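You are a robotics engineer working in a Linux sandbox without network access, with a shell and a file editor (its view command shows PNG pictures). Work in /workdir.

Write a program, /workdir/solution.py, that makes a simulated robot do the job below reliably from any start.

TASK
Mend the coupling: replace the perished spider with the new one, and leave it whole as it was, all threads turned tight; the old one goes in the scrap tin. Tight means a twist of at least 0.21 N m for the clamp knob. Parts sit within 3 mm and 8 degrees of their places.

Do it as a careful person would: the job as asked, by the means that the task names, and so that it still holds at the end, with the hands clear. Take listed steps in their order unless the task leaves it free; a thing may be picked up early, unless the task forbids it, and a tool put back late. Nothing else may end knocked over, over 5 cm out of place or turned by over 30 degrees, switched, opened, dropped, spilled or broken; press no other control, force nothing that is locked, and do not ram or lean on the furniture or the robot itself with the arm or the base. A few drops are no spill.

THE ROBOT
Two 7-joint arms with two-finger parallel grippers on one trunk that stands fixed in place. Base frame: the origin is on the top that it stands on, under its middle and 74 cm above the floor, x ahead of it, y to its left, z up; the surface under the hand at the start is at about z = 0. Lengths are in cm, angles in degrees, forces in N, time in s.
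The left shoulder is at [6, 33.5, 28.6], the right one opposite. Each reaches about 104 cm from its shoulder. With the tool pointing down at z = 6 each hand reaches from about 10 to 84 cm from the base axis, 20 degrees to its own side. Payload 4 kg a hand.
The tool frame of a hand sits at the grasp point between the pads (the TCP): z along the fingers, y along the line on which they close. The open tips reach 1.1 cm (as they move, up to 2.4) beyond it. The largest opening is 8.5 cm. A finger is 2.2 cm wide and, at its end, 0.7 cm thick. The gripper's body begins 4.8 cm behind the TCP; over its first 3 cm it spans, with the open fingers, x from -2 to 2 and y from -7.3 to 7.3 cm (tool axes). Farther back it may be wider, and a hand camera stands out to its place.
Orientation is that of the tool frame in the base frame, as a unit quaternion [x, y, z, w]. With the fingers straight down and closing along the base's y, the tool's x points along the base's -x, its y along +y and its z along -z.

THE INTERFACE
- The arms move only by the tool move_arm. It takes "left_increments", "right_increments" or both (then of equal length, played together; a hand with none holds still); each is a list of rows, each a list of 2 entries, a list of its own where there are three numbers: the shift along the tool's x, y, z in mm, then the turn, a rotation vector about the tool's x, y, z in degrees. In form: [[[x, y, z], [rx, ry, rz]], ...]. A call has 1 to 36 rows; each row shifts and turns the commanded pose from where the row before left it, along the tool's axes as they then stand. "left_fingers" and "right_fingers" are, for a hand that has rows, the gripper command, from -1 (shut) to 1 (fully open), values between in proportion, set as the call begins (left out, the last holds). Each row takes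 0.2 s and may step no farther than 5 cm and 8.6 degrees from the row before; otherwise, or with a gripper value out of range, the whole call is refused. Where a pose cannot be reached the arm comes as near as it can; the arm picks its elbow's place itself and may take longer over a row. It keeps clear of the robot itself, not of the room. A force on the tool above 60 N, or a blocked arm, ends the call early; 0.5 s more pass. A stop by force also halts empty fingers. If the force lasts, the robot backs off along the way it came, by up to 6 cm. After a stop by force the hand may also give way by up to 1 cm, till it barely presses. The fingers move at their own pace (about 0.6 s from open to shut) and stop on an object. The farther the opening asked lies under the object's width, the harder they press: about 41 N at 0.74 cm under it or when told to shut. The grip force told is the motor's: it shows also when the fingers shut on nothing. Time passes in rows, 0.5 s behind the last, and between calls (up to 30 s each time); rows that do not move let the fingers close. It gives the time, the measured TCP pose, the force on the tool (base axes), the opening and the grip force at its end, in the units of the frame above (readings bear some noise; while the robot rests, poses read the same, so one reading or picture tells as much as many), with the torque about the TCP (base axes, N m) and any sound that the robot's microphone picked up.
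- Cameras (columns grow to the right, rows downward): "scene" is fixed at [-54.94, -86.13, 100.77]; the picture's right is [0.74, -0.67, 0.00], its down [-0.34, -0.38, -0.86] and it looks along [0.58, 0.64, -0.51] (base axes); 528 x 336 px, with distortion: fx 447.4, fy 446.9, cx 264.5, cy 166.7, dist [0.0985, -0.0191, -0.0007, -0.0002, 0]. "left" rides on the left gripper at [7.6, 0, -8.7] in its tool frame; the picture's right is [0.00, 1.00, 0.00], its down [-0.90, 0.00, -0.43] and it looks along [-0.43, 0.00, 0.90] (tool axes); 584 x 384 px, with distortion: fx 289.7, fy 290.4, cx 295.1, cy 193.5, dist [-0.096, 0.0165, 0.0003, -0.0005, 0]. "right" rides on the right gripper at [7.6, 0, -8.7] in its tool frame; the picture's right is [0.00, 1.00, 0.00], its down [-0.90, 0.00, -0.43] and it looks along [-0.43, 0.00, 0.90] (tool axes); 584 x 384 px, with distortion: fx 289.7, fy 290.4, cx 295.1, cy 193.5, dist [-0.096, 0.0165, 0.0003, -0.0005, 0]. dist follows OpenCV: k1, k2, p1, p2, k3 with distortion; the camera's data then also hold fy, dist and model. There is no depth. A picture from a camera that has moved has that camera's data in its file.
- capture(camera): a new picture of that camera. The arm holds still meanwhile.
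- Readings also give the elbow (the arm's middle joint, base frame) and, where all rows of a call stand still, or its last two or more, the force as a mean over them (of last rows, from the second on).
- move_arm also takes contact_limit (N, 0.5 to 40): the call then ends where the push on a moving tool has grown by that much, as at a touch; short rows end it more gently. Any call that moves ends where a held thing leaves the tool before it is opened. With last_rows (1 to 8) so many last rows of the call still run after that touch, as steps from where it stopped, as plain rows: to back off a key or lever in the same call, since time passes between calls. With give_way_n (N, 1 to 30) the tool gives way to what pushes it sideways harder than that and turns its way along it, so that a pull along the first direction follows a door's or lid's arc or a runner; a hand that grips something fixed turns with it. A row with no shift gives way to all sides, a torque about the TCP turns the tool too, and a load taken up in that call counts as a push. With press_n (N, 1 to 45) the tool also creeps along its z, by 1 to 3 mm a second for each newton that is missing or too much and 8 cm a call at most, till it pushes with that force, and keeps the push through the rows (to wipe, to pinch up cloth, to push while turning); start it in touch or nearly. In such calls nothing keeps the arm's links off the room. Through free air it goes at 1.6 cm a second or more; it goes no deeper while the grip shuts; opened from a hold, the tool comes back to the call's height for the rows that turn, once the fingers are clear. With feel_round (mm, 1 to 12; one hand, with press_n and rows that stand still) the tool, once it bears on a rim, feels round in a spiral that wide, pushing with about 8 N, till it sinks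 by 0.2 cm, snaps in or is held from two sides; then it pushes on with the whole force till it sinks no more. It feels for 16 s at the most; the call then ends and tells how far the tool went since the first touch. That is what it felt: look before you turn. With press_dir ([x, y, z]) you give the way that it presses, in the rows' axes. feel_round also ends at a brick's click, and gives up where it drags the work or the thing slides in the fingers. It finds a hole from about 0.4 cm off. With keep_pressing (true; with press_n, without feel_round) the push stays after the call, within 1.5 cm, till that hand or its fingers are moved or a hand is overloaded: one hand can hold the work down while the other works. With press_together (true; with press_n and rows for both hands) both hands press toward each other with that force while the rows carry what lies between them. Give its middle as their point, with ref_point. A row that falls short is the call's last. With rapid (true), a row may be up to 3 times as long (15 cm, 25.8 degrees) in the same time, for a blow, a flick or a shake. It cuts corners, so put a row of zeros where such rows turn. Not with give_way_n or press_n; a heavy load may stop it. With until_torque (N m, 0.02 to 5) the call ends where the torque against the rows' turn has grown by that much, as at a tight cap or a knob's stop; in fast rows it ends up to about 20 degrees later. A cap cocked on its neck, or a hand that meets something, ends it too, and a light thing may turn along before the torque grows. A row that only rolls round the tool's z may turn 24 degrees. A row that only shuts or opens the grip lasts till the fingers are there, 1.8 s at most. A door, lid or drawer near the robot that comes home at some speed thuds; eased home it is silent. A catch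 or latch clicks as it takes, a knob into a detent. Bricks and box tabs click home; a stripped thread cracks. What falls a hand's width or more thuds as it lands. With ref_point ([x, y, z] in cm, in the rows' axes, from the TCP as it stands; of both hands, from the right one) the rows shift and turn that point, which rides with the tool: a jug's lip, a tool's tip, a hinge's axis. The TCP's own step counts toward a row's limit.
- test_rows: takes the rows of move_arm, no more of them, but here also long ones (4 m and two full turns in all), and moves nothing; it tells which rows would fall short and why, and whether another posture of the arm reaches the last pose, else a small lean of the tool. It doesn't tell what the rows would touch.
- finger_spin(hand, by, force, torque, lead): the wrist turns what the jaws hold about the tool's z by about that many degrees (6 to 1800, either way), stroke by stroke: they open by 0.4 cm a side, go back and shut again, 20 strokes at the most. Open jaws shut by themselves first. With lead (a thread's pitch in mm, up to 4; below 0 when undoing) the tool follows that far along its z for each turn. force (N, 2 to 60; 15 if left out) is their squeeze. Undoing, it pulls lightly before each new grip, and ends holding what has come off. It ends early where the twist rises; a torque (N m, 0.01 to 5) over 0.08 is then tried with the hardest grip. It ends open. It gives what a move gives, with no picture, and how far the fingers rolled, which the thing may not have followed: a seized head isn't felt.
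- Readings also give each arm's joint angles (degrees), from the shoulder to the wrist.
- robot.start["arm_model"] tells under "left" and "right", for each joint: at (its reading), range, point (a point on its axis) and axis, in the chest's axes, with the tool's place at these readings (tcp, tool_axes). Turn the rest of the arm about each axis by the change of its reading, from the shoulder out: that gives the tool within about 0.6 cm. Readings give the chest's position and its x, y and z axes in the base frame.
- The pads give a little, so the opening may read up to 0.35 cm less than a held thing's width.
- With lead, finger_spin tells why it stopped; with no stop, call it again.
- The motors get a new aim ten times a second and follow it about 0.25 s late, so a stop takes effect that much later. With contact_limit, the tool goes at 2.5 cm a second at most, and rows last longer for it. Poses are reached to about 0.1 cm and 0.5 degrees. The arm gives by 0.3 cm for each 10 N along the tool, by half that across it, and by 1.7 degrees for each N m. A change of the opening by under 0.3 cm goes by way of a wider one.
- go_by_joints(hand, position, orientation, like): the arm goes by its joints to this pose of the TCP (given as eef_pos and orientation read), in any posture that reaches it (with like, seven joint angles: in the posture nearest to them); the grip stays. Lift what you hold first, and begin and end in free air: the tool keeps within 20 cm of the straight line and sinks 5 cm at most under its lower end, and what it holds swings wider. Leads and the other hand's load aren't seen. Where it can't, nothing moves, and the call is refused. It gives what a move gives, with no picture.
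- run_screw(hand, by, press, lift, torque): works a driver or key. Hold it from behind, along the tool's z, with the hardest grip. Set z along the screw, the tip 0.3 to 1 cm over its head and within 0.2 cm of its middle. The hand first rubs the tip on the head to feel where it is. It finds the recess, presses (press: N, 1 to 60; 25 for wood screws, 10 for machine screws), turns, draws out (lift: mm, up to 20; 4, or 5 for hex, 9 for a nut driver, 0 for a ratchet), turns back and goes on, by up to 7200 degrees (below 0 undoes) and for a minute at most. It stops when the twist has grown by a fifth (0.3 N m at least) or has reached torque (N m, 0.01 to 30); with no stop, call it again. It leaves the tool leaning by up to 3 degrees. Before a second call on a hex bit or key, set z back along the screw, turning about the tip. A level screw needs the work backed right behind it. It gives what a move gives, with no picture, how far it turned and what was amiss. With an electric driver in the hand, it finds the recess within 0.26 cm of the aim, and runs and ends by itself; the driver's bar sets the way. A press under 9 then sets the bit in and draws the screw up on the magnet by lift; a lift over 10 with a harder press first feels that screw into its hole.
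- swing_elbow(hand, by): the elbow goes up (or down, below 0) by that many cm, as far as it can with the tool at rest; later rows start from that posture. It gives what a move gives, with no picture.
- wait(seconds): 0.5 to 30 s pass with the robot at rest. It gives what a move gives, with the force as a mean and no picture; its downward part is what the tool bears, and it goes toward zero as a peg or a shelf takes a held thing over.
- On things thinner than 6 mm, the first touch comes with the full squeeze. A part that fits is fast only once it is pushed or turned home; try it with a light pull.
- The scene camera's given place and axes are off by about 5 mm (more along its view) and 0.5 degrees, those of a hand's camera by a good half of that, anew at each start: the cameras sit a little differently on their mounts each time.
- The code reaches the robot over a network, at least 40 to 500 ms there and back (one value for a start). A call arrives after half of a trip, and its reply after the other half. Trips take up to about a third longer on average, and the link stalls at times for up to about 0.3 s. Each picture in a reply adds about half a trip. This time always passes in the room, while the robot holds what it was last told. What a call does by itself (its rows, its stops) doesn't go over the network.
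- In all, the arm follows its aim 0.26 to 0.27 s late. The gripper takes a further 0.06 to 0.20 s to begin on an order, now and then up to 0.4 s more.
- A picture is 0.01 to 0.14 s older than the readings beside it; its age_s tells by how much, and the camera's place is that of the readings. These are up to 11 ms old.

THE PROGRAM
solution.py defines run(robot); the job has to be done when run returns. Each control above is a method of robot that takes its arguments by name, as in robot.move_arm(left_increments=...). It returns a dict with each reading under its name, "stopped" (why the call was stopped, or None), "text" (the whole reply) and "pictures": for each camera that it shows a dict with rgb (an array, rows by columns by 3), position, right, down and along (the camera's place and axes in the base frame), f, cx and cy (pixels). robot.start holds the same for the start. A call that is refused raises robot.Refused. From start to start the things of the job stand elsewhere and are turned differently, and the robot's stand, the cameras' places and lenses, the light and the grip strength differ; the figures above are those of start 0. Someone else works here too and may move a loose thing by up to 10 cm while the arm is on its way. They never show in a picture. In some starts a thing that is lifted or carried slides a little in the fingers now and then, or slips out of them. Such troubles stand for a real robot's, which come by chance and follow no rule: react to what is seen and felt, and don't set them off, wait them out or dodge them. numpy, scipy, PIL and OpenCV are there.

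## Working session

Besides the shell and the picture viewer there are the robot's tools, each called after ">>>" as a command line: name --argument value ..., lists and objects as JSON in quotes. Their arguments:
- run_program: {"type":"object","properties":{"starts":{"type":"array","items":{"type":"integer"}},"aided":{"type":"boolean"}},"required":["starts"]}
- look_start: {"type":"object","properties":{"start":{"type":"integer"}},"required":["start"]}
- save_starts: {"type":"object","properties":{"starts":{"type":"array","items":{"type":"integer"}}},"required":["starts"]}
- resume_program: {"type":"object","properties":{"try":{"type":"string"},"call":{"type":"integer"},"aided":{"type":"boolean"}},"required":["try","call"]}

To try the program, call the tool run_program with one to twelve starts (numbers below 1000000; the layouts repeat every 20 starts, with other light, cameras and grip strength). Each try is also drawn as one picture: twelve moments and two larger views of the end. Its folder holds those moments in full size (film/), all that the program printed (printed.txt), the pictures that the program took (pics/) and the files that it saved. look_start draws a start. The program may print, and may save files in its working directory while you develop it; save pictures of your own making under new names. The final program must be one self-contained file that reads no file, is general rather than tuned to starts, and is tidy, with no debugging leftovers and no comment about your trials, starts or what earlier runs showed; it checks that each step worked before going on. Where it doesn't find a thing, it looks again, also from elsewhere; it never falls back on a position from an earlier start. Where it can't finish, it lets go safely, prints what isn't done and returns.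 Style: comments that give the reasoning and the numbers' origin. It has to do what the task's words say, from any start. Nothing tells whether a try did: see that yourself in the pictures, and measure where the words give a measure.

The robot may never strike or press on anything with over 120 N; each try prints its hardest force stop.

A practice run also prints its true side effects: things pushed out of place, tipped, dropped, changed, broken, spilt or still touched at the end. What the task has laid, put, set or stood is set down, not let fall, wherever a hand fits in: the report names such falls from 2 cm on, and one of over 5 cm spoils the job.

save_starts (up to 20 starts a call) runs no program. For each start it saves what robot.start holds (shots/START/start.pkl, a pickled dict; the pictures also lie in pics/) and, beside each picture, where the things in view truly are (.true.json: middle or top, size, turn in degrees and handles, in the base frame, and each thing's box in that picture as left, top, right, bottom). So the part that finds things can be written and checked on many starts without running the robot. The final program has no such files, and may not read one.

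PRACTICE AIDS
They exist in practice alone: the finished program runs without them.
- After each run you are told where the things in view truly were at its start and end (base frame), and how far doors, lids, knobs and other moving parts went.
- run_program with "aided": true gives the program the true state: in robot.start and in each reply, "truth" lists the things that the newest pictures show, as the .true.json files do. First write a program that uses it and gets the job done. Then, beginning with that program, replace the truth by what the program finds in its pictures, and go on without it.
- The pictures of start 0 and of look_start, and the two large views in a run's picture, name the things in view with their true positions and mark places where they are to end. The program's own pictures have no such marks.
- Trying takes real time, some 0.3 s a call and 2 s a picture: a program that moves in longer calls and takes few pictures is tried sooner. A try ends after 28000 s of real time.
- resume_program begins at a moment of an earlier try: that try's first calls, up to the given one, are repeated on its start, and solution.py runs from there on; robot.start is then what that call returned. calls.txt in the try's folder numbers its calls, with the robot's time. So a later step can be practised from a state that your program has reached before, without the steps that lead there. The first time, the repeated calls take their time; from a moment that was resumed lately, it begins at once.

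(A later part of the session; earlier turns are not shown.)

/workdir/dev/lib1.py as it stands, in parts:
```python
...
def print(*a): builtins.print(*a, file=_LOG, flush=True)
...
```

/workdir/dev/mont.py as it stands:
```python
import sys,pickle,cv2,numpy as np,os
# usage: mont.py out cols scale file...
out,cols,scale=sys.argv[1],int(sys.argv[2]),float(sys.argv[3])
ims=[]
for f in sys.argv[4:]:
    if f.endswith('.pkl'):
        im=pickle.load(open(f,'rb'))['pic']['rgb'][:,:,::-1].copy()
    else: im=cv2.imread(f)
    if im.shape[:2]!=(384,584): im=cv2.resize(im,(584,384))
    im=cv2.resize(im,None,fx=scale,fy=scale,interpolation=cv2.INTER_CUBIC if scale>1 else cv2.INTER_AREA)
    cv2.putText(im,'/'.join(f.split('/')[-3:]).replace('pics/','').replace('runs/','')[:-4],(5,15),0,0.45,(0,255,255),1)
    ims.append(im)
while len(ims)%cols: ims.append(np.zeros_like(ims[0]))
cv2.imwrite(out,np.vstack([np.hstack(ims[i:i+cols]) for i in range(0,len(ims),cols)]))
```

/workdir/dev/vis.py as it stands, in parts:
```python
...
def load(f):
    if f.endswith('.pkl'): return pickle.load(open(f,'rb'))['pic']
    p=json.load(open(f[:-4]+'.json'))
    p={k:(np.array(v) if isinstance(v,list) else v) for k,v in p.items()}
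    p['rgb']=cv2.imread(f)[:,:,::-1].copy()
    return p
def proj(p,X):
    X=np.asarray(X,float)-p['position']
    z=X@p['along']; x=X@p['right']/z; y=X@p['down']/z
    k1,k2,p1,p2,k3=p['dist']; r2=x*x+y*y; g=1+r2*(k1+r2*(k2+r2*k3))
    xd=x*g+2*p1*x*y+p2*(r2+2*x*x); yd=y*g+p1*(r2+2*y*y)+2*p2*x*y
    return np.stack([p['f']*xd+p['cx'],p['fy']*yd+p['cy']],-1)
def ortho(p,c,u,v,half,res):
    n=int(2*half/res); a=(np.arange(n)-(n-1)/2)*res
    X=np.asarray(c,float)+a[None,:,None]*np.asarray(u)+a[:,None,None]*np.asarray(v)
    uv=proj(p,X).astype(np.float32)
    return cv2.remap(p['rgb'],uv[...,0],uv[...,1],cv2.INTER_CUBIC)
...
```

>>> run_program --starts '[21,27,28,33,34,35,38,22,24,26,39,32]' --aided true

```text
start 21: the program ran to its end; ended at 336 s after 203 calls; force stops 0; side effects: cpl worn was dropped, not set down; picture: runs/010_start21/film.png
truly, at the start (base frame, cm): new spider middle [17.8, 17.2, 2.1], turned -136.0 degrees; pulley hub middle [29.5, 29.0, 11.3], turned -90.0 degrees; clamp knob middle [29.5, 29.0, 14.6], turned -90.0 degrees; perished spider middle [29.5, 29.0, 9.9], turned -90.0 degrees; cpl scrap top [38.0, 9.0, 1.8], turned -90.0 degrees; lid middle [62.5, -8.0, 17.3], turned -90.0 degrees; coupling leaflet middle [57.1, 27.4, 13.3], turned -92.0 degrees; scrap tin middle [38.0, 9.0, 2.8], turned -90.0 degrees; oil pump middle [29.5, 29.0, 7.8], turned -90.0 degrees; coupling board middle [29.5, 29.0, 1.3], turned -90.0 degrees; flask cup middle [61.5, 87.0, 23.2], turned -90.0 degrees; spray can middle [62.5, -8.0, 8.9], turned -90.0 degrees
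truly, at the end (base frame, cm): new spider middle [25.2, 1.3, 2.1], turned -178.0 degrees; pulley hub middle [30.5, 60.3, 3.5], turned 53.0 degrees; clamp knob middle [31.2, 44.0, 2.7], turned -102.0 degrees; perished spider middle [39.3, 11.2, 2.5], turned 102.0 degrees; cpl scrap top [38.0, 9.0, 1.8], turned -90.0 degrees; oil pump middle [29.5, 29.0, 7.8], turned -90.0 degrees; coupling leaflet middle [57.1, 27.4, 13.3], turned -92.0 degrees; coupling board middle [29.5, 29.0, 1.3], turned -90.0 degrees; ear defenders middle [56.5, -24.0, 4.1], turned -110.0 degrees; lid middle [62.5, -8.0, 17.3], turned -90.0 degrees; scrap tin middle [38.0, 9.0, 2.8], turned -90.0 degrees

start 27: the program ran to its end; ended at 301 s after 187 calls; force stops 0; side effects: none; picture: runs/010_start27/film.png
truly, at the start (base frame, cm): new spider middle [20.4, 15.3, 2.1], turned -8.0 degrees; pulley hub middle [29.5, 29.0, 11.3], turned -90.0 degrees; clamp knob middle [29.5, 29.0, 14.6], turned -90.0 degrees; perished spider middle [29.5, 29.0, 9.9], turned -90.0 degrees; cpl scrap top [38.0, 9.0, 1.8], turned -90.0 degrees; lid middle [62.5, -8.0, 17.3], turned -90.0 degrees; scrap tin middle [38.0, 9.0, 2.8], turned -90.0 degrees; spray can middle [62.5, -8.0, 8.9], turned -90.0 degrees; oil pump middle [29.5, 29.0, 7.8], turned -90.0 degrees; coupling leaflet middle [57.6, 29.5, 13.3], turned -92.0 degrees; ear defenders middle [56.5, -24.0, 4.1], turned -110.0 degrees; coupling board middle [29.5, 29.0, 1.3], turned -90.0 degrees
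truly, at the end (base frame, cm): new spider middle [25.3, 1.4, 2.1], turned 2.0 degrees; pulley hub middle [29.9, 48.4, 3.5], turned -33.0 degrees; clamp knob middle [46.9, 43.0, 1.3], turned 117.0 degrees; perished spider middle [30.9, 19.3, 2.5], turned -102.0 degrees; cpl scrap top [38.0, 9.0, 1.8], turned -90.0 degrees; oil pump middle [29.5, 29.0, 7.8], turned -90.0 degrees; coupling leaflet middle [57.6, 29.5, 13.3], turned -92.0 degrees; coupling board middle [29.5, 29.0, 1.3], turned -90.0 degrees; ear defenders middle [56.5, -24.0, 4.1], turned -110.0 degrees; scrap tin middle [38.0, 9.0, 2.8], turned -90.0 degrees

start 28: the program ran to its end; ended at 331 s after 200 calls; force stops 0; side effects: cpl worn was dropped, not set down; picture: runs/010_start28/film.png
truly, at the start (base frame, cm): new spider middle [28.5, -38.2, 2.1], turned 76.0 degrees; pulley hub middle [34.5, -26.0, 11.3], turned -90.0 degrees; clamp knob middle [34.5, -26.0, 14.6], turned -90.0 degrees; perished spider middle [34.5, -26.0, 9.9], turned -90.0 degrees; cpl scrap top [38.5, -51.1, 1.8], turned 19.0 degrees; scrap tin middle [38.5, -51.1, 2.8], turned 19.0 degrees; oil pump middle [34.5, -26.0, 7.8], turned -90.0 degrees; coupling leaflet middle [61.9, -29.5, 13.3], turned -91.0 degrees; coupling board middle [34.5, -26.0, 1.3], turned -90.0 degrees; lid middle [67.5, -63.0, 17.3], turned -90.0 degrees; spray can middle [67.5, -63.0, 8.9], turned -90.0 degrees
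truly, at the end (base frame, cm): new spider middle [28.5, -38.2, 2.1], turned 76.0 degrees; pulley hub middle [32.1, 0.1, 4.0], turned 150.0 degrees; clamp knob middle [43.6, -4.0, 2.9], turned -117.0 degrees; perished spider middle [37.9, -37.4, 2.1], turned -39.0 degrees; cpl scrap top [38.5, -51.1, 1.8], turned 19.0 degrees; enamel mug middle [62.5, 21.0, 4.0], turned -140.0 degrees; oil pump middle [34.5, -26.1, 7.8], turned -90.0 degrees; vacuum flask middle [66.5, 32.0, 12.7], turned -90.0 degrees; coupling board middle [34.5, -26.0, 1.3], turned -90.0 degrees; flask cup middle [66.5, 32.0, 23.2], turned -90.0 degrees; coupling leaflet middle [61.9, -29.5, 13.3], turned -91.0 degrees; scrap tin middle [38.5, -51.1, 2.8], turned 19.0 degrees

start 33: the program ran to its end; ended at 393 s after 193 calls; force stops 0; side effects: cpl worn was dropped, not set down; picture: runs/010_start33/film.png
truly, at the start (base frame, cm): new spider middle [18.9, 25.0, 2.1], turned 99.0 degrees; pulley hub middle [29.5, 29.0, 11.3], turned -90.0 degrees; clamp knob middle [29.5, 29.0, 14.6], turned -90.0 degrees; perished spider middle [29.5, 29.0, 9.9], turned -90.0 degrees; cpl scrap top [38.0, 9.0, 1.8], turned -90.0 degrees; scrap tin middle [38.0, 9.0, 2.8], turned -90.0 degrees; lid middle [62.5, -8.0, 17.3], turned -90.0 degrees; coupling leaflet middle [57.2, 29.2, 13.3], turned -91.0 degrees; spray can middle [62.5, -8.0, 8.9], turned -90.0 degrees; oil pump middle [29.5, 29.0, 7.8], turned -90.0 degrees; coupling board middle [29.5, 29.0, 1.3], turned -90.0 degrees; ear defenders middle [56.5, -24.0, 4.1], turned -110.0 degrees
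truly, at the end (base frame, cm): new spider middle [25.2, 1.1, 2.1], turned 65.0 degrees; pulley hub middle [18.1, 49.9, 3.5], turned -138.0 degrees; clamp knob middle [32.4, 45.0, 2.9], turned -102.0 degrees; perished spider middle [27.1, 18.5, 2.1], turned -62.0 degrees; cpl scrap top [38.0, 9.0, 1.8], turned -90.0 degrees; oil pump middle [29.5, 29.0, 7.8], turned -90.0 degrees; coupling leaflet middle [57.2, 29.2, 13.3], turned -91.0 degrees; coupling board middle [29.5, 29.0, 1.3], turned -90.0 degrees; ear defenders middle [56.5, -24.0, 4.1], turned -110.0 degrees; lid middle [62.5, -8.0, 17.3], turned -90.0 degrees; scrap tin middle [38.0, 9.0, 2.8], turned -90.0 degrees

start 34: the program ran to its end; ended at 326 s after 204 calls; force stops 0; side effects: cpl worn was dropped, not set down; picture: runs/010_start34/film.png
truly, at the start (base frame, cm): new spider middle [21.1, -33.2, 2.1], turned 103.0 degrees; pulley hub middle [29.5, -21.0, 11.3], turned -90.0 degrees; clamp knob middle [29.5, -21.0, 14.6], turned -90.0 degrees; perished spider middle [29.5, -21.0, 9.9], turned -90.0 degrees; cpl scrap top [35.3, -43.9, 1.8], turned 50.0 degrees; lid middle [62.5, -58.0, 17.3], turned -90.0 degrees; scrap tin middle [35.3, -43.9, 2.8], turned 50.0 degrees; coupling leaflet middle [56.8, -19.9, 13.3], turned -90.0 degrees; oil pump middle [29.5, -21.0, 7.8], turned -90.0 degrees; spray can middle [62.5, -58.0, 8.9], turned -90.0 degrees
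truly, at the end (base frame, cm): new spider middle [21.5, -34.6, 2.1], turned 105.0 degrees; pulley hub middle [21.5, -6.2, 3.5], turned -97.0 degrees; clamp knob middle [36.1, -3.6, 2.6], turned -15.0 degrees; perished spider middle [32.7, -29.8, 2.6], turned -135.0 degrees; cpl scrap top [35.3, -43.9, 1.8], turned 50.0 degrees; enamel mug middle [57.5, 26.0, 4.0], turned -140.0 degrees; vacuum flask middle [61.5, 37.0, 12.7], turned -90.0 degrees; flask cup middle [61.5, 37.0, 23.2], turned -90.0 degrees; oil pump middle [29.5, -21.0, 7.8], turned -90.0 degrees; coupling leaflet middle [56.8, -19.9, 13.3], turned -90.0 degrees; scrap tin middle [35.3, -43.9, 2.8], turned 50.0 degrees; coupling board middle [29.5, -21.0, 1.3], turned -90.0 degrees; lid middle [62.5, -58.0, 17.3], turned -90.0 degrees

start 35: the program ran to its end; ended at 353 s after 200 calls; force stops 0; side effects: cpl worn was dropped, not set down; picture: runs/010_start35/film.png
truly, at the start (base frame, cm): new spider middle [21.5, 16.3, 2.1], turned 76.0 degrees; pulley hub middle [29.5, 29.0, 11.3], turned -90.0 degrees; clamp knob middle [29.5, 29.0, 14.6], turned -90.0 degrees; perished spider middle [29.5, 29.0, 9.9], turned -90.0 degrees; cpl scrap top [38.0, 9.0, 1.8], turned -90.0 degrees; lid middle [62.5, -8.0, 17.3], turned -90.0 degrees; spray can middle [62.5, -8.0, 8.9], turned -90.0 degrees; scrap tin middle [38.0, 9.0, 2.8], turned -90.0 degrees; coupling leaflet middle [57.8, 27.7, 13.3], turned -90.0 degrees; oil pump middle [29.5, 29.0, 7.8], turned -90.0 degrees; ear defenders middle [56.5, -24.0, 4.1], turned -110.0 degrees
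truly, at the end (base frame, cm): new spider middle [25.3, 1.6, 2.1], turned 66.0 degrees; pulley hub middle [26.0, 43.4, 4.1], turned -107.0 degrees; clamp knob middle [26.5, 39.8, 2.6], turned 91.0 degrees; perished spider middle [27.1, 14.4, 2.7], turned -101.0 degrees; cpl scrap top [38.0, 9.0, 1.8], turned -90.0 degrees; oil pump middle [29.5, 29.0, 7.8], turned -90.0 degrees; coupling leaflet middle [57.8, 27.7, 13.3], turned -90.0 degrees; coupling board middle [29.5, 29.0, 1.3], turned -90.0 degrees; ear defenders middle [56.5, -24.0, 4.1], turned -110.0 degrees; lid middle [62.5, -8.0, 17.3], turned -90.0 degrees; scrap tin middle [38.0, 9.0, 2.8], turned -90.0 degrees

start 38: the program ran to its end; ended at 330 s after 203 calls; force stops 0; side effects: cpl worn was dropped, not set down; picture: runs/010_start38/film.png
truly, at the start (base frame, cm): new spider middle [19.1, 20.7, 2.1], turned -24.0 degrees; pulley hub middle [29.5, 29.0, 11.3], turned -90.0 degrees; clamp knob middle [29.5, 29.0, 14.6], turned -90.0 degrees; perished spider middle [29.5, 29.0, 9.9], turned -90.0 degrees; cpl scrap top [38.0, 9.0, 1.8], turned -90.0 degrees; lid middle [62.5, -8.0, 17.3], turned -90.0 degrees; scrap tin middle [38.0, 9.0, 2.8], turned -90.0 degrees; oil pump middle [29.5, 29.0, 7.8], turned -90.0 degrees; spray can middle [62.5, -8.0, 8.9], turned -90.0 degrees; coupling leaflet middle [58.1, 26.9, 13.3], turned -92.0 degrees; coupling board middle [29.5, 29.0, 1.3], turned -90.0 degrees; ear defenders middle [56.5, -24.0, 4.1], turned -110.0 degrees
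truly, at the end (base frame, cm): new spider middle [24.8, 2.4, 2.1], turned -54.0 degrees; pulley hub middle [40.9, 73.9, 2.1], turned 28.0 degrees; clamp knob middle [30.4, 44.8, 2.6], turned -97.0 degrees; perished spider middle [23.6, 17.8, 2.1], turned -167.0 degrees; cpl scrap top [38.0, 9.0, 1.8], turned -90.0 degrees; oil pump middle [29.5, 28.9, 7.8], turned -90.0 degrees; coupling leaflet middle [58.1, 26.9, 13.3], turned -92.0 degrees; coupling board middle [29.5, 29.0, 1.3], turned -90.0 degrees; ear defenders middle [56.5, -24.0, 4.1], turned -110.0 degrees; lid middle [62.5, -8.0, 17.3], turned -90.0 degrees; scrap tin middle [38.0, 9.0, 2.8], turned -90.0 degrees

start 22: the program ran to its end; ended at 269 s after 157 calls; force stops 0; side effects: cpl worn was dropped, not set down; picture: runs/010_start22/film.png
truly, at the start (base frame, cm): new spider middle [24.7, 0.6, 2.1], turned 122.0 degrees; pulley hub middle [34.5, 24.0, 11.3], turned -90.0 degrees; clamp knob middle [34.5, 24.0, 14.6], turned -90.0 degrees; perished spider middle [34.5, 24.0, 9.9], turned -90.0 degrees; cpl scrap top [41.9, 2.9, 1.8], turned 47.0 degrees; oil pump middle [34.5, 24.0, 7.8], turned -90.0 degrees; scrap tin middle [41.9, 2.9, 2.8], turned 47.0 degrees; coupling leaflet middle [62.5, 24.8, 13.3], turned -88.0 degrees; coupling board middle [34.5, 24.0, 1.3], turned -90.0 degrees; lid middle [67.5, -13.0, 17.3], turned -90.0 degrees; spray can middle [67.5, -13.0, 8.9], turned -90.0 degrees; ear defenders middle [61.5, -29.0, 4.1], turned -110.0 degrees
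truly, at the end (base frame, cm): new spider middle [24.7, 0.6, 2.1], turned 122.0 degrees; pulley hub middle [21.0, 63.8, 2.6], turned 142.0 degrees; clamp knob middle [46.8, 8.6, 2.9], turned 61.0 degrees; perished spider middle [40.7, 16.1, 2.1], turned -44.0 degrees; cpl scrap top [41.9, 2.9, 1.8], turned 47.0 degrees; oil pump middle [34.5, 24.0, 7.8], turned -90.0 degrees; coupling board middle [34.5, 24.0, 1.3], turned -90.0 degrees; coupling leaflet middle [62.5, 24.8, 13.3], turned -88.0 degrees; ear defenders middle [61.5, -29.0, 4.1], turned -110.0 degrees; lid middle [67.5, -13.0, 17.3], turned -90.0 degrees

start 24: the program ran to its end; ended at 265 s after 166 calls; force stops 0; side effects: none; picture: runs/010_start24/film.png
truly, at the start (base frame, cm): new spider middle [39.1, 23.0, 2.1], turned 100.0 degrees; pulley hub middle [29.5, 29.0, 11.3], turned -90.0 degrees; clamp knob middle [29.5, 29.0, 14.6], turned -90.0 degrees; perished spider middle [29.5, 29.0, 9.9], turned -90.0 degrees; cpl scrap top [38.0, 9.0, 1.8], turned -90.0 degrees; scrap tin middle [38.0, 9.0, 2.8], turned -90.0 degrees; lid middle [62.5, -8.0, 17.3], turned -90.0 degrees; spray can middle [62.5, -8.0, 8.9], turned -90.0 degrees; coupling leaflet middle [56.4, 39.2, 13.3], turned -90.0 degrees; oil pump middle [29.5, 29.0, 7.8], turned -90.0 degrees; coupling board middle [29.5, 29.0, 1.3], turned -90.0 degrees; ear defenders middle [56.5, -24.0, 4.1], turned -110.0 degrees
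truly, at the end (base frame, cm): new spider middle [39.1, 23.0, 2.1], turned 100.0 degrees; pulley hub middle [39.5, 53.3, 3.5], turned 7.0 degrees; clamp knob middle [31.4, 43.1, 2.9], turned -142.0 degrees; perished spider middle [32.5, 18.0, 2.1], turned 8.0 degrees; cpl scrap top [38.0, 9.0, 1.8], turned -90.0 degrees; oil pump middle [29.5, 29.0, 7.8], turned -90.0 degrees; coupling leaflet middle [56.4, 39.2, 13.3], turned -90.0 degrees; coupling board middle [29.5, 29.0, 1.3], turned -90.0 degrees; ear defenders middle [56.5, -24.0, 4.1], turned -110.0 degrees; lid middle [62.5, -8.0, 17.3], turned -90.0 degrees; scrap tin middle [38.0, 9.0, 2.8], turned -90.0 degrees

start 26: the program ran to its end; ended at 330 s after 197 calls; force stops 0; side effects: cpl worn was dropped, not set down; picture: runs/010_start26/film.png
truly, at the start (base frame, cm): new spider middle [21.9, 13.7, 2.1], turned -88.0 degrees; pulley hub middle [29.5, 29.0, 11.3], turned -90.0 degrees; clamp knob middle [29.5, 29.0, 14.6], turned -90.0 degrees; perished spider middle [29.5, 29.0, 9.9], turned -90.0 degrees; cpl scrap top [38.0, 9.0, 1.8], turned -90.0 degrees; scrap tin middle [38.0, 9.0, 2.8], turned -90.0 degrees; lid middle [62.5, -8.0, 17.3], turned -90.0 degrees; coupling leaflet middle [57.1, 23.8, 13.3], turned -88.0 degrees; spray can middle [62.5, -8.0, 8.9], turned -90.0 degrees; oil pump middle [29.5, 29.0, 7.8], turned -90.0 degrees; coupling board middle [29.5, 29.0, 1.3], turned -90.0 degrees; flask cup middle [61.5, 87.0, 23.2], turned -90.0 degrees; ear defenders middle [56.5, -24.0, 4.1], turned -110.0 degrees
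truly, at the end (base frame, cm): new spider middle [24.8, 1.0, 2.1], turned -124.0 degrees; pulley hub middle [26.2, 49.2, 4.0], turned -100.0 degrees; clamp knob middle [26.5, 42.0, 2.6], turned -23.0 degrees; perished spider middle [33.6, 18.8, 2.1], turned -59.0 degrees; cpl scrap top [38.0, 9.0, 1.8], turned -90.0 degrees; oil pump middle [29.5, 29.0, 7.8], turned -90.0 degrees; coupling leaflet middle [57.1, 23.8, 13.3], turned -88.0 degrees; coupling board middle [29.5, 29.0, 1.3], turned -90.0 degrees; ear defenders middle [56.5, -24.0, 4.1], turned -110.0 degrees; lid middle [62.5, -8.0, 17.3], turned -90.0 degrees; scrap tin middle [38.0, 9.0, 2.8], turned -90.0 degrees

start 39: the program ran to its end; ended at 296 s after 163 calls; force stops 0; side effects: cpl worn was dropped, not set down; picture: runs/010_start39/film.png
truly, at the start (base frame, cm): new spider middle [24.6, 1.5, 2.1], turned 62.0 degrees; pulley hub middle [29.5, 29.0, 11.3], turned -90.0 degrees; clamp knob middle [29.5, 29.0, 14.6], turned -90.0 degrees; perished spider middle [29.5, 29.0, 9.9], turned -90.0 degrees; cpl scrap top [38.0, 9.0, 1.8], turned -90.0 degrees; lid middle [62.5, -8.0, 17.3], turned -90.0 degrees; scrap tin middle [38.0, 9.0, 2.8], turned -90.0 degrees; coupling leaflet middle [56.7, 31.9, 13.3], turned -90.0 degrees; oil pump middle [29.5, 29.0, 7.8], turned -90.0 degrees
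truly, at the end (base frame, cm): new spider middle [24.6, 1.5, 2.1], turned 62.0 degrees; pulley hub middle [17.4, 47.4, 3.5], turned -74.0 degrees; clamp knob middle [37.2, 39.3, 2.7], turned -163.0 degrees; perished spider middle [22.7, 22.4, 2.7], turned -9.0 degrees; cpl scrap top [38.0, 9.0, 1.8], turned -90.0 degrees; oil pump middle [29.5, 29.0, 7.8], turned -90.0 degrees; coupling leaflet middle [56.7, 31.9, 13.3], turned -90.0 degrees; coupling board middle [29.5, 29.0, 1.3], turned -90.0 degrees; ear defenders middle [56.5, -24.0, 4.1], turned -110.0 degrees; lid middle [62.5, -8.0, 17.3], turned -90.0 degrees; scrap tin middle [38.0, 9.0, 2.8], turned -90.0 degrees

start 32: the program ran to its end; ended at 284 s after 166 calls; force stops 0; side effects: none; picture: runs/010_start32/film.png
truly, at the start (base frame, cm): new spider middle [26.5, 17.5, 2.1], turned -63.0 degrees; pulley hub middle [29.5, 29.0, 11.3], turned -90.0 degrees; clamp knob middle [29.5, 29.0, 14.6], turned -90.0 degrees; perished spider middle [29.5, 29.0, 9.9], turned -90.0 degrees; cpl scrap top [38.0, 9.0, 1.8], turned -90.0 degrees; scrap tin middle [38.0, 9.0, 2.8], turned -90.0 degrees; lid middle [62.5, -8.0, 17.3], turned -90.0 degrees; coupling leaflet middle [57.2, 25.2, 13.3], turned -93.0 degrees; spray can middle [62.5, -8.0, 8.9], turned -90.0 degrees; oil pump middle [29.5, 29.0, 7.8], turned -90.0 degrees; flask cup middle [61.5, 87.0, 23.2], turned -90.0 degrees; coupling board middle [29.5, 29.0, 1.3], turned -90.0 degrees; enamel mug middle [57.5, 76.0, 4.0], turned -140.0 degrees; ear defenders middle [56.5, -24.0, 4.1], turned -110.0 degrees; vacuum flask middle [61.5, 87.0, 12.7], turned -90.0 degrees
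truly, at the end (base frame, cm): new spider middle [26.1, 17.7, 2.1], turned -64.0 degrees; pulley hub middle [23.2, 55.1, 3.5], turned 106.0 degrees; clamp knob middle [39.1, 36.0, 2.9], turned 176.0 degrees; perished spider middle [31.8, 20.6, 2.7], turned 111.0 degrees; cpl scrap top [38.0, 9.0, 1.8], turned -90.0 degrees; oil pump middle [29.5, 29.0, 7.8], turned -90.0 degrees; coupling leaflet middle [57.2, 25.2, 13.3], turned -93.0 degrees; coupling board middle [29.5, 29.0, 1.3], turned -90.0 degrees; ear defenders middle [56.5, -24.0, 4.1], turned -110.0 degrees; lid middle [62.5, -8.0, 17.3], turned -90.0 degrees; scrap tin middle [38.0, 9.0, 2.8], turned -90.0 degrees
```

```bash
cd /workdir; for d in runs/010_start*; do echo $d $(grep -h DROPPED $d/log.txt | python3 -c "
import sys,ast
for l in sys.stdin:
    t=ast.literal_eval(l[l.index('{'):]); print('|',t['name'][:6],t['centre'],t['yaw'],t.get('tilt'),end=' ')
") $(grep -c "left the tool" $d/log.txt); done; grep -h "stopped" runs/010_start*/log.txt | grep -v "by as much" | cut -c1-60,170-330; python3 dev/mont.py tmp/a.png 4 0.8 runs/010_start*/dh1.pkl; python3 dev/mont.py tmp/b.png 4 0.8 runs/010_start*/dk1.pkl;  python3 dev/mont.py tmp/c.png 4 0.8 runs/010_start*/do1.pkl
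```

```text
runs/010_start21 | clamp [31.2, 44.0, 2.7] -102.0 55 | pulley [30.5, 60.3, 3.5] 53.0 180 | perish [39.3, 11.2, 2.5] 102.0 0 0
runs/010_start22 | clamp [46.8, 8.6, 2.9] 61.0 90 | pulley [21.0, 63.8, 2.6] 142.0 74 | perish [40.7, 16.1, 2.1] -44.0 0 0
runs/010_start24 | clamp [31.4, 43.1, 2.9] -142.0 90 | pulley [31.7, 55.0, 3.5] 7.0 180 | perish [32.5, 18.0, 2.1] 8.0 180 0
runs/010_start26 | clamp [26.5, 42.0, 2.6] -23.0 180 | pulley [26.2, 49.2, 4.0] -100.0 74 | perish [33.6, 18.8, 2.1] -59.0 0 0
runs/010_start27 | clamp [46.9, 43.0, 1.3] 117.0 55 | pulley [29.9, 48.4, 3.5] -33.0 0 | perish [30.9, 19.3, 2.5] -102.0 9 0
runs/010_start28 | clamp [37.3, -9.4, 2.9] -28.0 90 | pulley [32.1, 0.1, 4.0] 150.0 74 | perish [37.9, -37.4, 2.1] -39.0 0 0
runs/010_start32 | clamp [32.4, 45.3, 2.9] -74.0 90 | pulley [23.2, 55.1, 3.5] 106.0 180 | perish [31.8, 20.6, 2.7] 111.0 167 0
runs/010_start33 | clamp [32.4, 45.0, 2.9] -102.0 90 | pulley [18.1, 49.9, 3.5] -138.0 180 | perish [27.1, 18.5, 2.1] -62.0 0 0
runs/010_start34 | clamp [36.1, -3.6, 2.6] -15.0 180 | pulley [21.5, -6.2, 3.5] -97.0 180 | perish [32.7, -29.8, 2.6] -135.0 12 0
runs/010_start35 | clamp [28.2, 46.5, 2.7] 180.0 55 | pulley [26.0, 43.4, 4.1] -107.0 82 | perish [27.1, 14.4, 2.7] -101.0 15 0
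runs/010_start38 | clamp [30.5, 44.3, 2.6] -97.0 0 | pulley [40.9, 73.9, 2.1] 28.0 180 | perish [23.6, 17.8, 2.1] -167.0 0 1
runs/010_start39 | clamp [31.4, 45.1, 2.7] -121.0 55 | pulley [17.4, 47.4, 3.5] -74.0 180 | perish [22.7, 22.4, 2.7] -9.0 167 0
[97.3] l go | p [32.82 25.24  7.88] e [0. 0. 0.] [0. 0. 0.] and): the arm was blocked (upper arm on something outside); the commanded pose is now
[93.2] l go | p [29.32 35.52 10.51] e [0. 0. 0.] [0. 0. 0.] and): the arm was blocked; the commanded pose is now the measured one
[85.4] r go | p [25.61  2.05 18.11] e [0. 0. 0.] [0. 0. 0.] he held thing left the tool; the commanded pose is now the measured one
```

View /workdir/tmp/a.png

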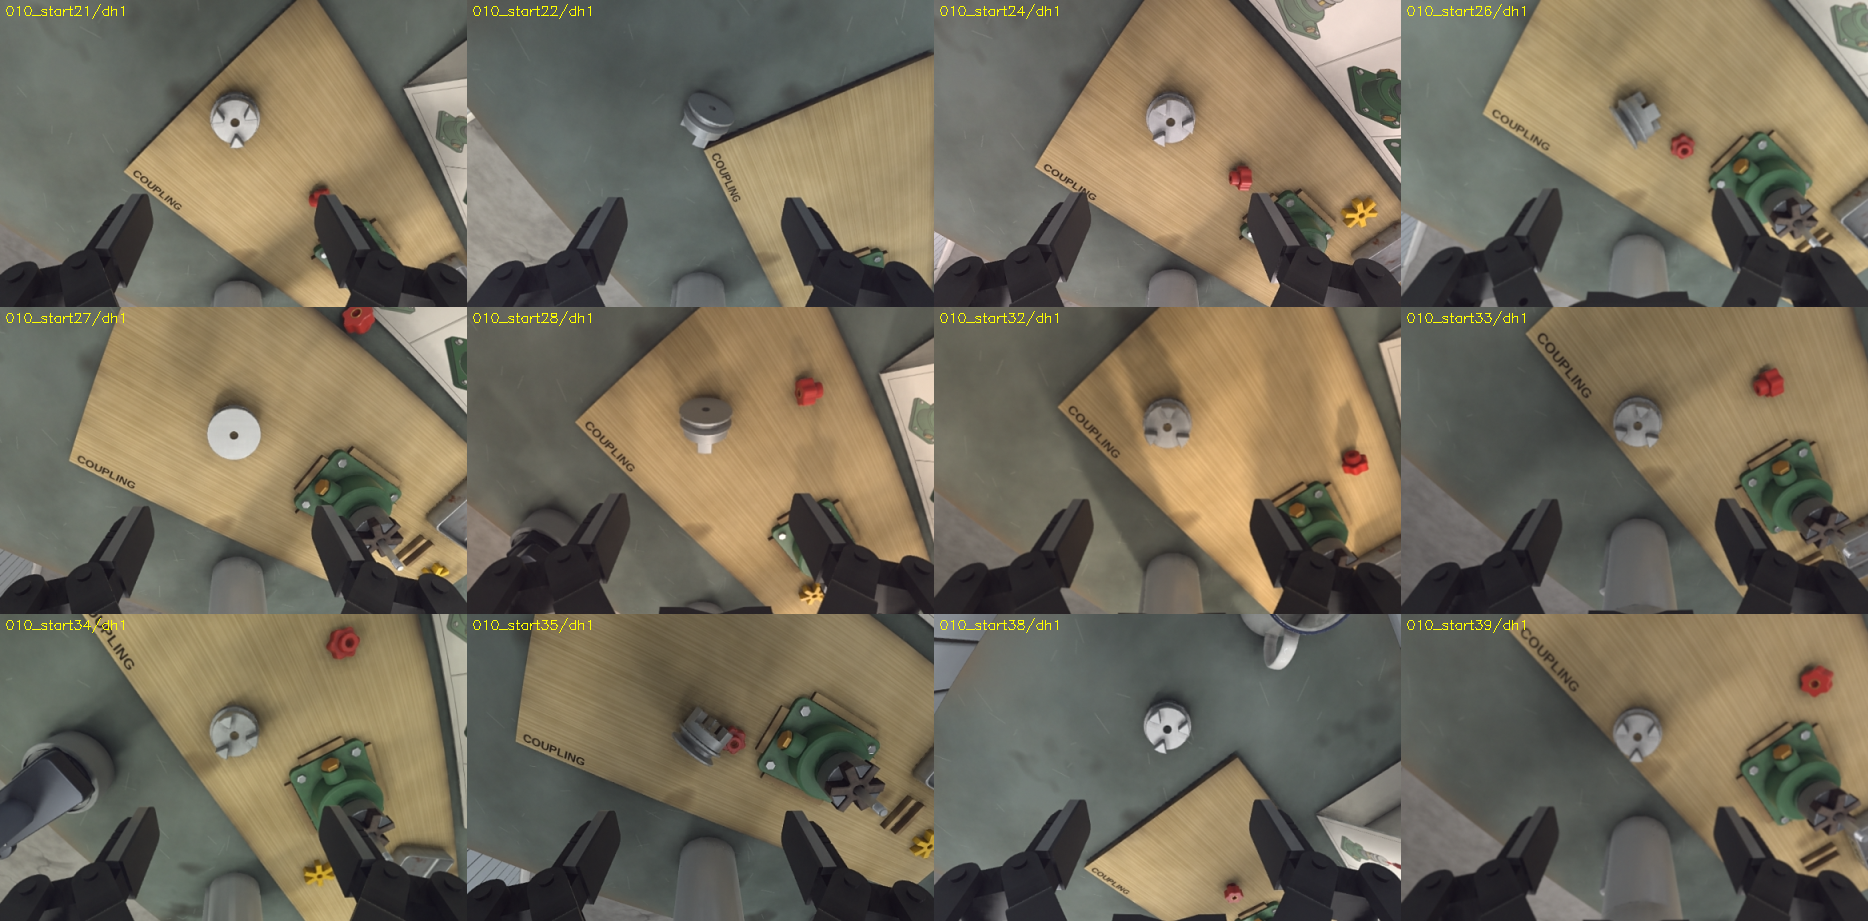

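```bash
cd /workdir; for f in $(grep -l "blocked" runs/010_start*/log.txt); do echo $f; grep -v TRUE $f | grep -B7 -A3 blocked | sed -e 's/ f \[.*\] w/ w/' -e 's/  */ /g' | cut -c1-200; done; python3 - <<'E'
import pickle
s=pickle.load(open('/workdir/shots/0/start.pkl','rb'))
for k,v in s['arm_model']['left'].items(): print(k,v)
E
```

```text
runs/010_start28/log.txt
[76.4] l go | p [ 26.72 -37.45 7.06] e [-4.94 8.81 1.46] [ -0.84 -0.54 -32.93] w 6.66 0.1 q [74 82 -2 1 2 96 3] 
[80.0] l go | p [ 27.82 -31.6 5.79] e [1.45 1.17 2.95] [ -0.78 -0.69 -33.09] w 6.66 0.0 q [70 64 -4 44 4 70 4] stopped in row 5 (left hand): the force on the tool changed by as much as was asked; the 
[82.4] l grip 0.10328638497652598 | p [ 27.79 -31.61 5.78] e [1.42 1.16 2.94] [ -0.93 -0.75 -32.92] w 4.72 0.0 q [70 64 -4 45 4 70 4] 
[84.5] l go | p [ 26.78 -35.42 17.18] e [-1.72 2.78 -0.82] [ -0.93 -0.75 -33.09] w 4.72 0.1 q [ 73 74 -2 2 2 103 4] 
[86.9] l go | p [ 26.67 -35.45 17.18] e [-3.83 17.55 -0.82] [-25.34 -6.54 -3.08] w 4.72 0.1 q [ 73 74 -2 2 2 103 4] 
[87.9] l grip 0.643192488262911 | p [ 26.67 -35.45 17.18] e [-3.83 17.55 -0.82] [-25.34 -6.54 -3.08] w 7.04 0.0 q [ 73 74 -2 2 2 103 4] 
[92.2] l go | p [ 25.55 -30.43 28.04] e [-4.95 22.57 -1.96] [-25.5 -6.56 -3.07] w 7.04 0.1 q [ 72 56 -2 20 2 102 4] 
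[97.3] l go | p [32.82 25.24 7.88] e [0. 0. 0.] [0. 0. 0.] w 7.04 0.0 q [-12 24 -6 139 -46 25 73] stopped in row 18 (left hand): the arm was blocked (upper arm on something outside); the commanded pos
[100.2] r go | p [ 34.74 -25.86 36.12] e [0.24 0.14 0.12] [-0.24 -0.09 -0.17] w 8.52 0.3 q [105 18 116 100 -16 88 -73] 
[102.0] r go | p [ 34.63 -26. 21.98] e [ 0.13 0. -0.02] [-0.01 0.16 -0.17] w 4.42 0.0 q [ 86 19 92 121 -22 62 -69] 
[103.5] r go | p [ 34.62 -26.01 16.27] e [ 0.12 -0.01 -0.03] [-0.08 0.08 -0.17] w 4.42 0.1 q [ 73 24 79 127 -30 52 -62] 
runs/010_start34/log.txt
[73.7] l go | p [ 21.13 -33.25 5.62] e [ 0.1 -0.04 0.02] [ 0.07 0.09 -0.02] w 6.62 0.0 q [77 65 -1 43 1 72 0] 
[75.5] l go | p [ 21.13 -33.22 4.02] e [ 0.03 -0.02 0.07] [ 0.07 0.09 -0.02] w 6.62 0.0 q [76 66 -1 44 1 70 0] 
[78.4] l grip 0.10328638497652598 | p [ 21.12 -33.22 4.02] e [ 0.02 -0.02 0.07] [ 0.07 0.09 -0.02] w 5.27 32.9 q [77 66 -1 44 1 70 0] 
[80.2] l go | p [ 21.12 -33.19 18.07] e [0.02 0.01 0.07] [ 0.07 0.09 -0.02] w 5.27 32.9 q [77 60 -2 30 1 89 0] 
[82.7] l go | p [ 21.53 -34.6 18.01] e [-3.97 13.4 0.01] [-22.15 -4.93 -0.15] w 5.27 33.0 q [ 77 73 9 2 -9 108 0] 
[83.9] l grip 0.643192488262911 | p [ 21.54 -34.6 18.03] e [-3.96 13.4 0.03] [-22.15 -4.93 -0.15] w 7.02 0.1 q [ 77 73 9 2 -9 108 0] 
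[88.2] l go | p [ 20.57 -30.16 29.15] e [-4.93 17.84 -0.85] [-22.15 -4.94 -0.08] w 7.02 0.0 q [ 78 60 14 12 -13 112 2] 
[93.2] l go | p [29.32 35.52 10.51] e [0. 0. 0.] [0. 0. 0.] w 7.02 0.0 q [ 4 22 45 140 -47 47 90] stopped in row 20 (left hand): the arm was blocked; the commanded pose is now the measured one
[96.2] r go | p [ 29.62 -20.78 35.8 ] e [ 0.12 0.22 -0.2 ] [-0.16 -0.02 0.08] w 8.53 0.0 q [ 15 -6 -11 103 -1 83 -98] 
[98.0] r go | p [ 29.49 -20.84 21.88] e [-0.01 0.16 -0.12] [-0.07 -0.09 -0.08] w 4.42 0.1 q [ 15 1 -12 124 0 55 -100] 
[99.4] r go | p [ 29.67 -20.96 16.28] e [ 0.17 0.04 -0.02] [-0.07 -0.09 -0.08] w 4.42 0.1 q [ 16 8 -12 130 2 43 -102] 
at [-0.04, 10.36, 24.21, 88.38, -4.27, 82.17, -155.49]
range [[-175.0, 175.0], [-126.0, 126.0], [-175.0, 175.0], [2.0, 145.0], [-175.0, 175.0], [-117.0, 117.0], [-175.0, 175.0]]
point [[6.0, 33.0, -12.83], [6.0, 33.54, 0.0], [9.78, 34.18, 20.7], [13.82, 33.6, 41.35], [32.87, 41.58, 38.46], [42.43, 45.91, 37.02], [42.44, 45.9, 20.27]]
axis [[0.0, 0.0, -1.0], [-0.0008, 1.0, 0.0], [0.1798, 0.0001, 0.9837], [-0.4041, 0.9117, 0.0738], [0.9016, 0.4106, -0.1362], [-0.4145, 0.91, 0.0], [0.0001, 0.0001, -1.0]]
slides [False, False, False, False, False, False, False]
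tcp [42.44, 45.9, 6.07]
tool_axes [[-1.0, 0.0004, -0.0001], [0.0004, 1.0, 0.0001], [0.0001, 0.0001, -1.0]]
```

```bash
cd /workdir; cat > dev/crop.py <<'E'
import sys; sys.path.insert(0,'dev')
from vis import *
out,name,half,cols=sys.argv[1],sys.argv[2],float(sys.argv[3]),int(sys.argv[4]); ims=[]
for f in sys.argv[5:]:
    d=pickle.load(open(f,'rb')); p=d['pic']
    t=[t for t in d['truth'] if name in t['name']]
    if not t: continue
    c=np.array(t[0]['centre']); z=c-p['position']; z/=np.linalg.norm(z)
    u=np.array(p['right'])-z*(z@p['right']); u/=np.linalg.norm(u); v=np.cross(z,u)
    im=ortho(p,c,u,v,half,2*half/300)[:,:,::-1].copy()
    cv2.putText(im,'%s %s'%(f[10:-4],t[0].get('tilt')),(3,12),0,0.45,(0,255,255),1); ims.append(im)
while len(ims)%cols: ims.append(np.zeros_like(ims[0]))
cv2.imwrite(out,np.vstack([np.hstack(ims[i:i+cols]) for i in range(0,len(ims),cols)]))
E
python3 dev/crop.py tmp/a.png pulley 4.5 6 runs/010_start{22,26,28,35,21,24,32,38,27}/dh[23].pkl runs/010_start{21,39,33}/dhh.pkl;  python3 dev/crop.py tmp/b.png knob 2.8 6 runs/010_start{21,24,26,27,28,32,33,34,35,39}/dk[23].pkl
```

```text
Traceback (most recent call last):
  File "/workdir/dev/crop.py", line 5, in <module>
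    d=pickle.load(open(f,'rb')); p=d['pic']
                  ~~~~^^^^^^^^
FileNotFoundError: [Errno 2] No such file or directory: 'runs/010_start27/dk[23].pkl'
```

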